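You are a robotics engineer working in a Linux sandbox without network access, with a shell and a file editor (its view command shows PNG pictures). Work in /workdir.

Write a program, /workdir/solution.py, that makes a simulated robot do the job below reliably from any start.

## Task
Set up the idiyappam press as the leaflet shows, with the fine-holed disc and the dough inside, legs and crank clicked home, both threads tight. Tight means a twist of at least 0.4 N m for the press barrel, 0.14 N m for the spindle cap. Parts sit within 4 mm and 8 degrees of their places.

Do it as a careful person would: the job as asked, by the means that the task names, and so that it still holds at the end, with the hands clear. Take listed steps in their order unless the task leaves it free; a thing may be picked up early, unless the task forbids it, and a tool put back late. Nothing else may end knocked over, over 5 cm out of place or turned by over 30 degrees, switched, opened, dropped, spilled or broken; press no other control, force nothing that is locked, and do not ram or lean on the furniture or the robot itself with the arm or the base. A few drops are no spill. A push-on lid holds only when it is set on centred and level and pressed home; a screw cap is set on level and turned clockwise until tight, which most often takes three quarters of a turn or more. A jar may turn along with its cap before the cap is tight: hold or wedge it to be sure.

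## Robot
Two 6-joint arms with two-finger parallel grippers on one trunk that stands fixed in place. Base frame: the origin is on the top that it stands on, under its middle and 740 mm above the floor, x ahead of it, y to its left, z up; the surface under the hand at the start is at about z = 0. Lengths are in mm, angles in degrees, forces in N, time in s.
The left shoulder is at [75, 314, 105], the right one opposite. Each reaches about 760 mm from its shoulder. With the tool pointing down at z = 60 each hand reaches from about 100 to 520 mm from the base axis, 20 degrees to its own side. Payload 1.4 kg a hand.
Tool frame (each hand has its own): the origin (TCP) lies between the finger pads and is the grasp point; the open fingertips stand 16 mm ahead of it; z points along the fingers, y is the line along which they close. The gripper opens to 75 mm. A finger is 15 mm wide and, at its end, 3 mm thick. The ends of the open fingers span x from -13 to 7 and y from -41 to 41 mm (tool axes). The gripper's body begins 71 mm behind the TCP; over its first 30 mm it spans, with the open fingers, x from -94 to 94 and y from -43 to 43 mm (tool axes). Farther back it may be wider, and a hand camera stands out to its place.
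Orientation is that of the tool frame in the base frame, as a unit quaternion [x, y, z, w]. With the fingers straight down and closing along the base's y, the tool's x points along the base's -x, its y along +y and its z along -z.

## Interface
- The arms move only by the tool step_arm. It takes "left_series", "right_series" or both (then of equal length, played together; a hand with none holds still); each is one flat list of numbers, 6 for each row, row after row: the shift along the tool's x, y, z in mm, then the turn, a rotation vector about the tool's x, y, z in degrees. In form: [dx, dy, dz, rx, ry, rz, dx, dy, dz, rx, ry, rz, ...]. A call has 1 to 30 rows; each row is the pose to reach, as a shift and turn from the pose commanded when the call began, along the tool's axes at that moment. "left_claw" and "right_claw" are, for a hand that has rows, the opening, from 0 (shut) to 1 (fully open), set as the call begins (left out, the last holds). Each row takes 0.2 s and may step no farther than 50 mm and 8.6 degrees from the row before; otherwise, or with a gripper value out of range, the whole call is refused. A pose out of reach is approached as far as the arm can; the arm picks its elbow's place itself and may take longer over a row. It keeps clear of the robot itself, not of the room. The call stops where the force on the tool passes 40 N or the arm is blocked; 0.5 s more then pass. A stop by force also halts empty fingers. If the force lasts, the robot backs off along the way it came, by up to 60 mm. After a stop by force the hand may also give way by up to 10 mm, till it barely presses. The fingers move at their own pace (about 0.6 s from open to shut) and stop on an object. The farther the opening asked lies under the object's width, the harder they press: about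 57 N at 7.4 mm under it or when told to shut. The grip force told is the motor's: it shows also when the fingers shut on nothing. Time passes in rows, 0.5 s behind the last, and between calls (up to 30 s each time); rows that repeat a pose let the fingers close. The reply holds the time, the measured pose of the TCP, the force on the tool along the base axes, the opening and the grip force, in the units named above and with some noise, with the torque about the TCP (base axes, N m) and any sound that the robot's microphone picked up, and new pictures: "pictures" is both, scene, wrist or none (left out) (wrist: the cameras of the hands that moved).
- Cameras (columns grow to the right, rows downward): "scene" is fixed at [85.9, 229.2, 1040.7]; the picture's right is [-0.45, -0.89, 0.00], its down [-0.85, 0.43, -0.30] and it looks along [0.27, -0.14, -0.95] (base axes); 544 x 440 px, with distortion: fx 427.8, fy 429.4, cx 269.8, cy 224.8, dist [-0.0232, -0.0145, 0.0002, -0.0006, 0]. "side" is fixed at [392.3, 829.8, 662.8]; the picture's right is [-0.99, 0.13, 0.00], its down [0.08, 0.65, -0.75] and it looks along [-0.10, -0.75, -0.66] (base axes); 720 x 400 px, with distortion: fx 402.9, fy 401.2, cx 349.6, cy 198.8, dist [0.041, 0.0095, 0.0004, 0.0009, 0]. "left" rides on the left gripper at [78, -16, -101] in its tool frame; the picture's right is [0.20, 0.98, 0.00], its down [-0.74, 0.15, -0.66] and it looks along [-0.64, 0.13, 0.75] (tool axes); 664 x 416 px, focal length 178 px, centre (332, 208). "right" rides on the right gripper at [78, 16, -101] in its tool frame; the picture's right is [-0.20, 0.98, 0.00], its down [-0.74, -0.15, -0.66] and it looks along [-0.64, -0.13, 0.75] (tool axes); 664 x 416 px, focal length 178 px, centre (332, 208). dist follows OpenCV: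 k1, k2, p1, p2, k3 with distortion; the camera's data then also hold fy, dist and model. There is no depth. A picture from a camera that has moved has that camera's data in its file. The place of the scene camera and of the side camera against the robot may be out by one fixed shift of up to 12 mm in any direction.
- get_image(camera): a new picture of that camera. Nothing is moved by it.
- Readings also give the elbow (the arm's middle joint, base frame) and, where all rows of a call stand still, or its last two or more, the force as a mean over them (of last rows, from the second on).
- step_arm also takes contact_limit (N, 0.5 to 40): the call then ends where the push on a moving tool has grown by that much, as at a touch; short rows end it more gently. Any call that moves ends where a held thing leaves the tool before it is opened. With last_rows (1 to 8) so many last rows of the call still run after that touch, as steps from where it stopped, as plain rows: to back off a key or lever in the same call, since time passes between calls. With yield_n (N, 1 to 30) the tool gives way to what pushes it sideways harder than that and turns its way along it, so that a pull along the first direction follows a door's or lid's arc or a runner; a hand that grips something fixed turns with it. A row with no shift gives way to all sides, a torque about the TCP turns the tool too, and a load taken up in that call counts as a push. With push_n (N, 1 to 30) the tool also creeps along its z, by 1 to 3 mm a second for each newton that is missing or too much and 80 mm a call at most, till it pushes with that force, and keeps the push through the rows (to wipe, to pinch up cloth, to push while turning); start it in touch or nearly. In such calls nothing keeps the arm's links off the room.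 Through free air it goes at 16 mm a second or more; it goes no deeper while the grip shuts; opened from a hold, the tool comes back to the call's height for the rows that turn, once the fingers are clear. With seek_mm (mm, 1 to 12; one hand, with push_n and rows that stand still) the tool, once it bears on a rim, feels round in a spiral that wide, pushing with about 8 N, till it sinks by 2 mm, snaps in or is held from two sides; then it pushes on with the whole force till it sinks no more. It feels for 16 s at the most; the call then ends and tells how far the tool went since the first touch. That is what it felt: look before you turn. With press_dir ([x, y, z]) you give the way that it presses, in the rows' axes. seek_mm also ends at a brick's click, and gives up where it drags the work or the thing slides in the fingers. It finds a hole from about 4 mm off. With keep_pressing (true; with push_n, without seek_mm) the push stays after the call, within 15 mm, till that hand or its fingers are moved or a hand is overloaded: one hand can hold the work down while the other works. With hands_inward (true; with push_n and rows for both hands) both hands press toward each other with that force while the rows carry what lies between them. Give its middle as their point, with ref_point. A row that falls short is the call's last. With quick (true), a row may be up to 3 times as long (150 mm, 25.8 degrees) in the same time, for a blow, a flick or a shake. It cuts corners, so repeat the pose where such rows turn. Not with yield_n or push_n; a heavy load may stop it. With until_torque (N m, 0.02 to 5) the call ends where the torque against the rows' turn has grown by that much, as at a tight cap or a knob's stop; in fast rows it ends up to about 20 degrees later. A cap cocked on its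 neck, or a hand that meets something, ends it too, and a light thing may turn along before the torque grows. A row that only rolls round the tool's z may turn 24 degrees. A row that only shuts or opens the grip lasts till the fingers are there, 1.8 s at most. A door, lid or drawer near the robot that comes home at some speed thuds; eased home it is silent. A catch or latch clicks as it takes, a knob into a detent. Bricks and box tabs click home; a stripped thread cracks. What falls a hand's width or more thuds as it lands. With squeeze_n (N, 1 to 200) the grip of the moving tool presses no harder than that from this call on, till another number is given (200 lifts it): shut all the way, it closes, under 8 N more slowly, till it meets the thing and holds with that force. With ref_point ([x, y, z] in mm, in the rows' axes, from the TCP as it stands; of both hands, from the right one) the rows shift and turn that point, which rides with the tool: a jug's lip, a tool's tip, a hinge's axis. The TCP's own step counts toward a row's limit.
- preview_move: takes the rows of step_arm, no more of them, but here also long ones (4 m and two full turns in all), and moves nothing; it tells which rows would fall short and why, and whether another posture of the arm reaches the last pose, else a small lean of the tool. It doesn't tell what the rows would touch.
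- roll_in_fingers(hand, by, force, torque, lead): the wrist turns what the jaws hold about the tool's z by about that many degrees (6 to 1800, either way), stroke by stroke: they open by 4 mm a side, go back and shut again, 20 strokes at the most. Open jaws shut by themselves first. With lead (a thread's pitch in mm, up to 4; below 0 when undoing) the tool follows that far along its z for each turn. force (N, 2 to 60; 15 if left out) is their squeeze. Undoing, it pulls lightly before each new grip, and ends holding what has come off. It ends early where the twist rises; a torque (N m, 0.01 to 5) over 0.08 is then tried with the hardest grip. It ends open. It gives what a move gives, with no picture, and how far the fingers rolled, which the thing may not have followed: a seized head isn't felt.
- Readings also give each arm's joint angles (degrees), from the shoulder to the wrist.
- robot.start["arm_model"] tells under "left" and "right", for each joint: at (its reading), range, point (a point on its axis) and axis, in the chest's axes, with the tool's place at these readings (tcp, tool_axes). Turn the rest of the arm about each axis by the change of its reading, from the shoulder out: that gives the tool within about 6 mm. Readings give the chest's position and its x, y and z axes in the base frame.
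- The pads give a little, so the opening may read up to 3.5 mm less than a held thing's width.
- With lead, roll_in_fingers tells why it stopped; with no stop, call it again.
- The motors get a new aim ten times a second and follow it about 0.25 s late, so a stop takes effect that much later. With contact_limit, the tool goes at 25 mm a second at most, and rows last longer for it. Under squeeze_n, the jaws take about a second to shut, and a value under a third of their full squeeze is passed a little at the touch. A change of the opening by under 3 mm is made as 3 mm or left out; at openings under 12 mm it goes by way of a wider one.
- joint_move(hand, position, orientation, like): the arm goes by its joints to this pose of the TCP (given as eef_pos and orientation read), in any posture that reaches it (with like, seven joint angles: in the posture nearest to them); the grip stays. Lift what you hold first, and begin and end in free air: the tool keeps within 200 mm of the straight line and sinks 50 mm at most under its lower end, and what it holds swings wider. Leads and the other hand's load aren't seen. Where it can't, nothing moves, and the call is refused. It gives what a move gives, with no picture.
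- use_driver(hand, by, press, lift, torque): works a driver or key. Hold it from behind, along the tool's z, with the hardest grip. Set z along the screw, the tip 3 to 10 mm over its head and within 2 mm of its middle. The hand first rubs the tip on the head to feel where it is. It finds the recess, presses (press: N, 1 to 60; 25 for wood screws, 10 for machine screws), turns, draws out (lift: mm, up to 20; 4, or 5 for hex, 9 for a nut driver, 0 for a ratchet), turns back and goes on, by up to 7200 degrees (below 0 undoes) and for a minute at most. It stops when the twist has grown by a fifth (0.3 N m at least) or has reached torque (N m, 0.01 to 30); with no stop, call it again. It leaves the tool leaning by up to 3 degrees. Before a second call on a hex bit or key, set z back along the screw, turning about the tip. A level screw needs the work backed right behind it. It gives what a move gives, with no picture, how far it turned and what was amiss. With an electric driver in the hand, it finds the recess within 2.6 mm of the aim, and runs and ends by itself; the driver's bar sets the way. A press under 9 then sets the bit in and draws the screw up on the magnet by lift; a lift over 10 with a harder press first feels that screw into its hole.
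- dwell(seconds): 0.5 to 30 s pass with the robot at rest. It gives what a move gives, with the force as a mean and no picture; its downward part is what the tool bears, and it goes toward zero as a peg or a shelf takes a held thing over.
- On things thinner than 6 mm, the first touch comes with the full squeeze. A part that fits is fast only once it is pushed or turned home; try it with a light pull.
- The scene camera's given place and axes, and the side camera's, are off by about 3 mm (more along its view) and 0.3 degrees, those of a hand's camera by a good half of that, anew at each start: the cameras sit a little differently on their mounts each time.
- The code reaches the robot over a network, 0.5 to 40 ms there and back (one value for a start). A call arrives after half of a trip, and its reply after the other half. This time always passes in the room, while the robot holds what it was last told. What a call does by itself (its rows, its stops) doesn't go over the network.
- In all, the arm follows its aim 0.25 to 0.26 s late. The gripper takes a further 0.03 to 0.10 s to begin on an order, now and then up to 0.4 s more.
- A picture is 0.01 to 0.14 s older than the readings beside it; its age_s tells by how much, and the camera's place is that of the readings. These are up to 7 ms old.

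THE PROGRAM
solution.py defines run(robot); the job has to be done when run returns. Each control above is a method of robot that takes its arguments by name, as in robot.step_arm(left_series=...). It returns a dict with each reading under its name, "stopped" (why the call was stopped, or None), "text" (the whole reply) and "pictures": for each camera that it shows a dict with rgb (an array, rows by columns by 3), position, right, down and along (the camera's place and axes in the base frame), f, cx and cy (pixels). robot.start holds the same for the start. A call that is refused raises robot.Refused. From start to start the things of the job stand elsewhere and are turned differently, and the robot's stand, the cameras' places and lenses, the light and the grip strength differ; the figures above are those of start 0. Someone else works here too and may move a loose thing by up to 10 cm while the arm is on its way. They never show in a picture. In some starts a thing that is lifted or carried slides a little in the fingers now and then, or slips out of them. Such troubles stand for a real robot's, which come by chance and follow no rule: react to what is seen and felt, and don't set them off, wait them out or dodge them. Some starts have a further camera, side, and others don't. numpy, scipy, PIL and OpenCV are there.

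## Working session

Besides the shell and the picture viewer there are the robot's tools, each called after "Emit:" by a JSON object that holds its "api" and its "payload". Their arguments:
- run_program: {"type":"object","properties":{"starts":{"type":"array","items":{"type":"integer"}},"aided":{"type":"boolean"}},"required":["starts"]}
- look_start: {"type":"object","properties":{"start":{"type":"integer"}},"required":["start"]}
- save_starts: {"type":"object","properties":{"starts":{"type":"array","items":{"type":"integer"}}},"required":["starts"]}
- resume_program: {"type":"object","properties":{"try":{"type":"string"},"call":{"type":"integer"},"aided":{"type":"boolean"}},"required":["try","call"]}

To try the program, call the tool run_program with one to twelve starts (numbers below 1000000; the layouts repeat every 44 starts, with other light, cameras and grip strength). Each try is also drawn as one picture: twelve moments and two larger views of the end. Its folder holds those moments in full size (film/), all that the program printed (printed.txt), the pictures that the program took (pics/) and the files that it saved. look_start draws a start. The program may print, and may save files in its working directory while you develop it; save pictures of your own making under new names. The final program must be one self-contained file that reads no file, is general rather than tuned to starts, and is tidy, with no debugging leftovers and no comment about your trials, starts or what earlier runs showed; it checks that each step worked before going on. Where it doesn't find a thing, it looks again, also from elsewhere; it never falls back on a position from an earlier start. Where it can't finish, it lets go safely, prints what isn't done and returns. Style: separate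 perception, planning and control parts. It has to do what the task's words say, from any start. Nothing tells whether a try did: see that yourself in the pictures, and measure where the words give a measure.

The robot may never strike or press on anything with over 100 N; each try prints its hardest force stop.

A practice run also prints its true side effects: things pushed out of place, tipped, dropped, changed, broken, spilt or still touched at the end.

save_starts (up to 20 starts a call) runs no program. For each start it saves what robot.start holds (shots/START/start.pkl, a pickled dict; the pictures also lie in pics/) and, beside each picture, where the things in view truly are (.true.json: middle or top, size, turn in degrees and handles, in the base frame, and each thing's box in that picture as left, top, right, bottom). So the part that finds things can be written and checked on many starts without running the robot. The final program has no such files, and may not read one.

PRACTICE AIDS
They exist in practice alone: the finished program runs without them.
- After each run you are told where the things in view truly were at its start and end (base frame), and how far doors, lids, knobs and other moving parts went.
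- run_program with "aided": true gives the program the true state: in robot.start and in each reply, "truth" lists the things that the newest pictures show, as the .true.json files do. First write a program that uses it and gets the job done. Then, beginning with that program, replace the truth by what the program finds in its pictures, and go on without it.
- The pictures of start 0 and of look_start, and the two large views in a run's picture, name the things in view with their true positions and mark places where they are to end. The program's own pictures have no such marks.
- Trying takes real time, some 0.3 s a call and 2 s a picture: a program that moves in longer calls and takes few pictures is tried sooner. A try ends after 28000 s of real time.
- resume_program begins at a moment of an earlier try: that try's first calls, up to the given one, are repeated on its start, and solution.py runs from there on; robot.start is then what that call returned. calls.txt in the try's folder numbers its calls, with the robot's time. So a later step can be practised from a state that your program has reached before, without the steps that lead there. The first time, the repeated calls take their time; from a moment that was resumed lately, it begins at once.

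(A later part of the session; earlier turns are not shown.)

Emit:
{"api": "run_program", "payload": {"starts": [1140,1159,1178,1201]}}

```text
start 1140: the program ran to its end; ended at 1077 s after 659 calls; force stops 0; side effects: none; picture: runs/072_start1140/film.png
truly, at the start (base frame, mm): round press board middle [306.0, -142.0, 10.0], turned -88.0 degrees; noodle dish middle [315.0, 265.0, 14.0], turned -117.0 degrees; three-cornered bracket middle [252.0, 126.0, 15.0], turned -117.0 degrees; fine-holed disc middle [244.0, -377.0, 16.0], turned -96.0 degrees; rice dough roll middle [343.0, -299.0, 31.0], turned -96.0 degrees; brass piston middle [329.0, -377.0, 16.0], turned -96.0 degrees; press leg middle [448.0, 221.0, 54.0], turned -117.0 degrees; press leg middle [423.0, 172.0, 54.0], turned -117.0 degrees; press leg middle [398.0, 123.0, 54.0], turned -117.0 degrees; press barrel middle [425.0, -333.0, 44.0], turned -96.0 degrees; spindle cap middle [412.0, -446.0, 39.0], turned -96.0 degrees; press crank middle [318.0, -483.0, 23.0], turned -96.0 degrees; dark tray middle [331.0, -407.0, 7.0], turned -96.0 degrees; star-holed disc middle [252.0, -298.0, 16.0], turned -96.0 degrees; dark tray middle [313.0, 171.0, 10.0], turned -117.0 degrees; slotted disc middle [235.0, -457.0, 16.0], turned -96.0 degrees
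truly, at the end (base frame, mm): round press board middle [306.0, -143.0, 10.0], turned -90.0 degrees; noodle dish middle [305.0, -143.0, 30.0], turned -129.0 degrees; three-cornered bracket middle [298.0, -157.0, 101.0], turned 149.0 degrees; fine-holed disc middle [307.0, -144.0, 97.0], turned -45.0 degrees; rice dough roll middle [307.0, -144.0, 126.0], turned -64.0 degrees; brass piston middle [307.0, -143.0, 165.0], turned -64.0 degrees; press leg middle [276.0, -89.0, 54.0], turned -170.0 degrees; press leg middle [275.0, -197.0, 54.0], turned -167.0 degrees; press leg middle [368.0, -144.0, 54.0], turned -142.0 degrees; press barrel middle [305.0, -165.0, 139.0], turned -93.0 degrees; spindle cap middle [306.0, -143.0, 204.0], turned -41.0 degrees; press crank middle [306.0, -171.0, 246.0], turned -90.0 degrees; slotted disc middle [235.0, -457.0, 16.0], turned -96.0 degrees; dark tray middle [331.0, -407.0, 7.0], turned -96.0 degrees; star-holed disc middle [252.0, -298.0, 16.0], turned -96.0 degrees
The press is set up.

start 1159: the program ran to its end; ended at 1050 s after 663 calls; force stops 0; side effects: none; picture: runs/072_start1159/film.png
truly, at the start (base frame, mm): round press board middle [305.0, 164.0, 10.0], turned -84.0 degrees; noodle dish middle [280.0, 542.0, 14.0], turned -78.0 degrees; three-cornered bracket middle [318.0, 394.0, 15.0], turned -78.0 degrees; fine-holed disc middle [249.0, -81.0, 16.0], turned -97.0 degrees; rice dough roll middle [350.0, -5.0, 31.0], turned -97.0 degrees; brass piston middle [335.0, -81.0, 16.0], turned -97.0 degrees; press leg middle [410.0, 592.0, 54.0], turned -78.0 degrees; press leg middle [422.0, 538.0, 54.0], turned -78.0 degrees; press leg middle [434.0, 484.0, 54.0], turned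 -78.0 degrees; press barrel middle [431.0, -40.0, 44.0], turned -97.0 degrees; spindle cap middle [417.0, -152.0, 39.0], turned -97.0 degrees; press crank middle [321.0, -188.0, 23.0], turned -97.0 degrees; dark tray middle [337.0, 468.0, 10.0], turned -78.0 degrees; dark tray middle [336.0, -112.0, 7.0], turned -97.0 degrees; slotted disc middle [239.0, -160.0, 16.0], turned -97.0 degrees; press leaflet middle [615.0, 170.0, 133.0], turned -90.0 degrees
truly, at the end (base frame, mm): round press board middle [306.0, 166.0, 10.0], turned -87.0 degrees; noodle dish middle [308.0, 168.0, 30.0], turned -140.0 degrees; three-cornered bracket middle [322.0, 167.0, 101.0], turned -87.0 degrees; fine-holed disc middle [306.0, 166.0, 97.0], turned -66.0 degrees; rice dough roll middle [308.0, 166.0, 126.0], turned -80.0 degrees; brass piston middle [308.0, 166.0, 165.0], turned -72.0 degrees; press leg middle [368.0, 170.0, 54.0], turned -157.0 degrees; press leg middle [278.0, 111.0, 54.0], turned -154.0 degrees; press leg middle [272.0, 218.0, 54.0], turned -128.0 degrees; press barrel middle [306.0, 145.0, 139.0], turned -91.0 degrees; spindle cap middle [307.0, 166.0, 204.0], turned -105.0 degrees; press crank middle [309.0, 139.0, 246.0], turned -86.0 degrees; dark tray middle [337.0, 468.0, 10.0], turned -78.0 degrees
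The press is set up.

start 1178: the program ran to its end; ended at 1143 s after 686 calls; force stops 0; side effects: none; picture: runs/072_start1178/film.png
truly, at the start (base frame, mm): round press board middle [363.0, 68.0, 10.0], turned -85.0 degrees; noodle dish middle [312.0, 451.0, 14.0], turned -95.0 degrees; three-cornered bracket middle [305.0, 298.0, 15.0], turned -95.0 degrees; fine-holed disc middle [255.0, -172.0, 16.0], turned -98.0 degrees; rice dough roll middle [356.0, -97.0, 31.0], turned -98.0 degrees; brass piston middle [340.0, -174.0, 16.0], turned -98.0 degrees; press leg middle [451.0, 460.0, 54.0], turned -95.0 degrees; press leg middle [447.0, 405.0, 54.0], turned -95.0 degrees; press leg middle [442.0, 350.0, 54.0], turned -95.0 degrees; press barrel middle [437.0, -133.0, 44.0], turned -98.0 degrees; spindle cap middle [421.0, -246.0, 39.0], turned -98.0 degrees; press crank middle [325.0, -280.0, 23.0], turned -98.0 degrees; dark tray middle [345.0, 363.0, 10.0], turned -95.0 degrees; dark tray middle [341.0, -204.0, 7.0], turned -98.0 degrees; slotted disc middle [244.0, -251.0, 16.0], turned -98.0 degrees; star-holed disc middle [266.0, -93.0, 16.0], turned -98.0 degrees
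truly, at the end (base frame, mm): round press board middle [363.0, 69.0, 10.0], turned -87.0 degrees; noodle dish middle [363.0, 69.0, 30.0], turned 133.0 degrees; three-cornered bracket middle [378.0, 70.0, 101.0], turned -88.0 degrees; fine-holed disc middle [363.0, 69.0, 97.0], turned -83.0 degrees; rice dough roll middle [363.0, 70.0, 126.0], turned -83.0 degrees; brass piston middle [363.0, 70.0, 165.0], turned -57.0 degrees; press leg middle [334.0, 14.0, 54.0], turned -166.0 degrees; press leg middle [329.0, 121.0, 54.0], turned -147.0 degrees; press leg middle [425.0, 72.0, 54.0], turned -134.0 degrees; press barrel middle [362.0, 48.0, 139.0], turned -93.0 degrees; spindle cap middle [363.0, 69.0, 204.0], turned -56.0 degrees; press crank middle [364.0, 42.0, 246.0], turned -88.0 degrees; slotted disc middle [244.0, -251.0, 16.0], turned -98.0 degrees; dark tray middle [345.0, 363.0, 10.0], turned -95.0 degrees; dark tray middle [341.0, -204.0, 7.0], turned -98.0 degrees
The press is set up.

start 1201: the program ran to its end; ended at 1198 s after 731 calls; force stops 0; side effects: none; picture: runs/072_start1201/film.png
truly, at the start (base frame, mm): round press board middle [309.0, -125.0, 10.0], turned -88.0 degrees; noodle dish middle [314.0, 216.0, 14.0], turned -90.0 degrees; three-cornered bracket middle [320.0, 63.0, 15.0], turned -90.0 degrees; fine-holed disc middle [235.0, -384.0, 16.0], turned -89.0 degrees; rice dough roll middle [323.0, -294.0, 31.0], turned -89.0 degrees; brass piston middle [320.0, -372.0, 16.0], turned -89.0 degrees; press leg middle [452.0, 236.0, 54.0], turned -90.0 degrees; press leg middle [452.0, 181.0, 54.0], turned -90.0 degrees; press leg middle [452.0, 126.0, 54.0], turned -90.0 degrees; press barrel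 middle [408.0, -316.0, 44.0], turned -89.0 degrees; spindle cap middle [411.0, -430.0, 39.0], turned -89.0 degrees; press crank middle [322.0, -479.0, 23.0], turned -89.0 degrees; dark tray middle [325.0, -402.0, 7.0], turned -89.0 degrees; star-holed disc middle [233.0, -304.0, 16.0], turned -89.0 degrees; dark tray middle [354.0, 131.0, 10.0], turned -90.0 degrees; slotted disc middle [237.0, -464.0, 16.0], turned -89.0 degrees
truly, at the end (base frame, mm): round press board middle [309.0, -126.0, 10.0], turned -92.0 degrees; noodle dish middle [308.0, -127.0, 30.0], turned -64.0 degrees; three-cornered bracket middle [324.0, -127.0, 101.0], turned -93.0 degrees; fine-holed disc middle [309.0, -127.0, 97.0], turned -33.0 degrees; rice dough roll middle [308.0, -127.0, 126.0], turned -52.0 degrees; brass piston middle [308.0, -126.0, 165.0], turned -38.0 degrees; press leg middle [371.0, -128.0, 54.0], turned -139.0 degrees; press leg middle [276.0, -178.0, 54.0], turned -143.0 degrees; press leg middle [280.0, -71.0, 54.0], turned -131.0 degrees; press barrel middle [307.0, -147.0, 139.0], turned -96.0 degrees; spindle cap middle [309.0, -126.0, 204.0], turned -33.0 degrees; press crank middle [308.0, -153.0, 246.0], turned -92.0 degrees; slotted disc middle [237.0, -464.0, 16.0], turned -89.0 degrees; dark tray middle [325.0, -402.0, 7.0], turned -89.0 degrees; star-holed disc middle [233.0, -304.0, 16.0], turned -89.0 degrees
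Setback (set in the dish): the dish sits off its place
The press is set up.
```

View /workdir/runs/072_start1201/film.png

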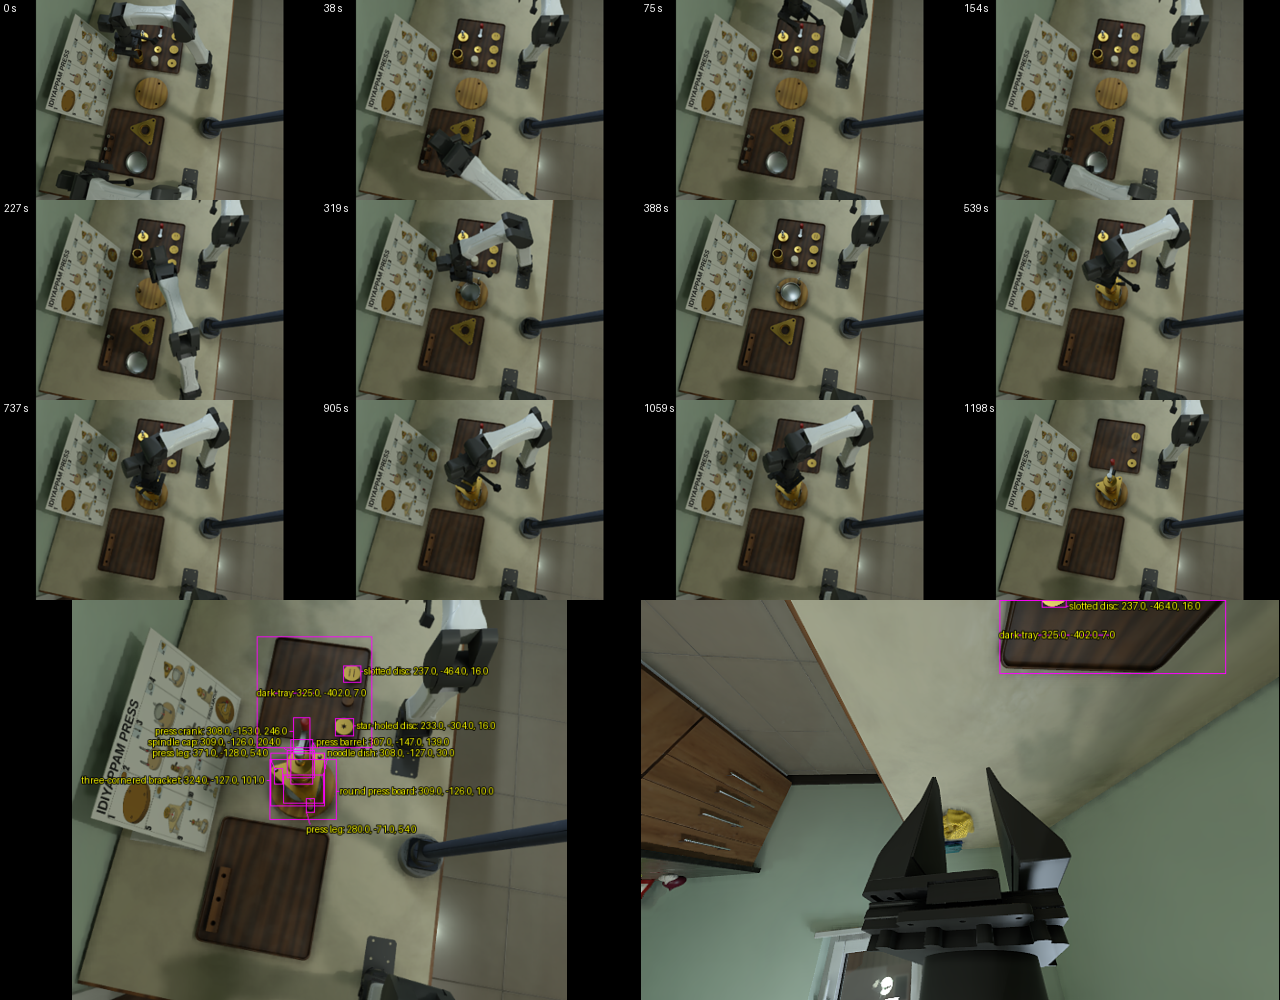

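```bash
cd /workdir && cmp solution.py runs/072_start1201/solution.py && echo same; grep -n -E "open\(|truth|pickle|imwrite|np\.load|\.save|TODO|debug|start [0-9]" solution.py; grep -n -E "^import|^from|print\(" solution.py
```

```text
same
5:from a close view before each grip and each insertion. A step counts as done when it has been
11:import collections
12:import contextlib
13:import copy
14:import functools
15:import itertools
16:from dataclasses import dataclass, field, replace
18:import cv2
19:import numpy as np
20:from scipy.spatial import ConvexHull
21:from scipy.spatial.transform import Rotation
2399:                print(f"Setback ({name}): {setback}")
2412:        print(f"Broken off: {error!r}")
2419:    print("Not done: " + ", ".join(undone) if undone else "The press is set up.")
```

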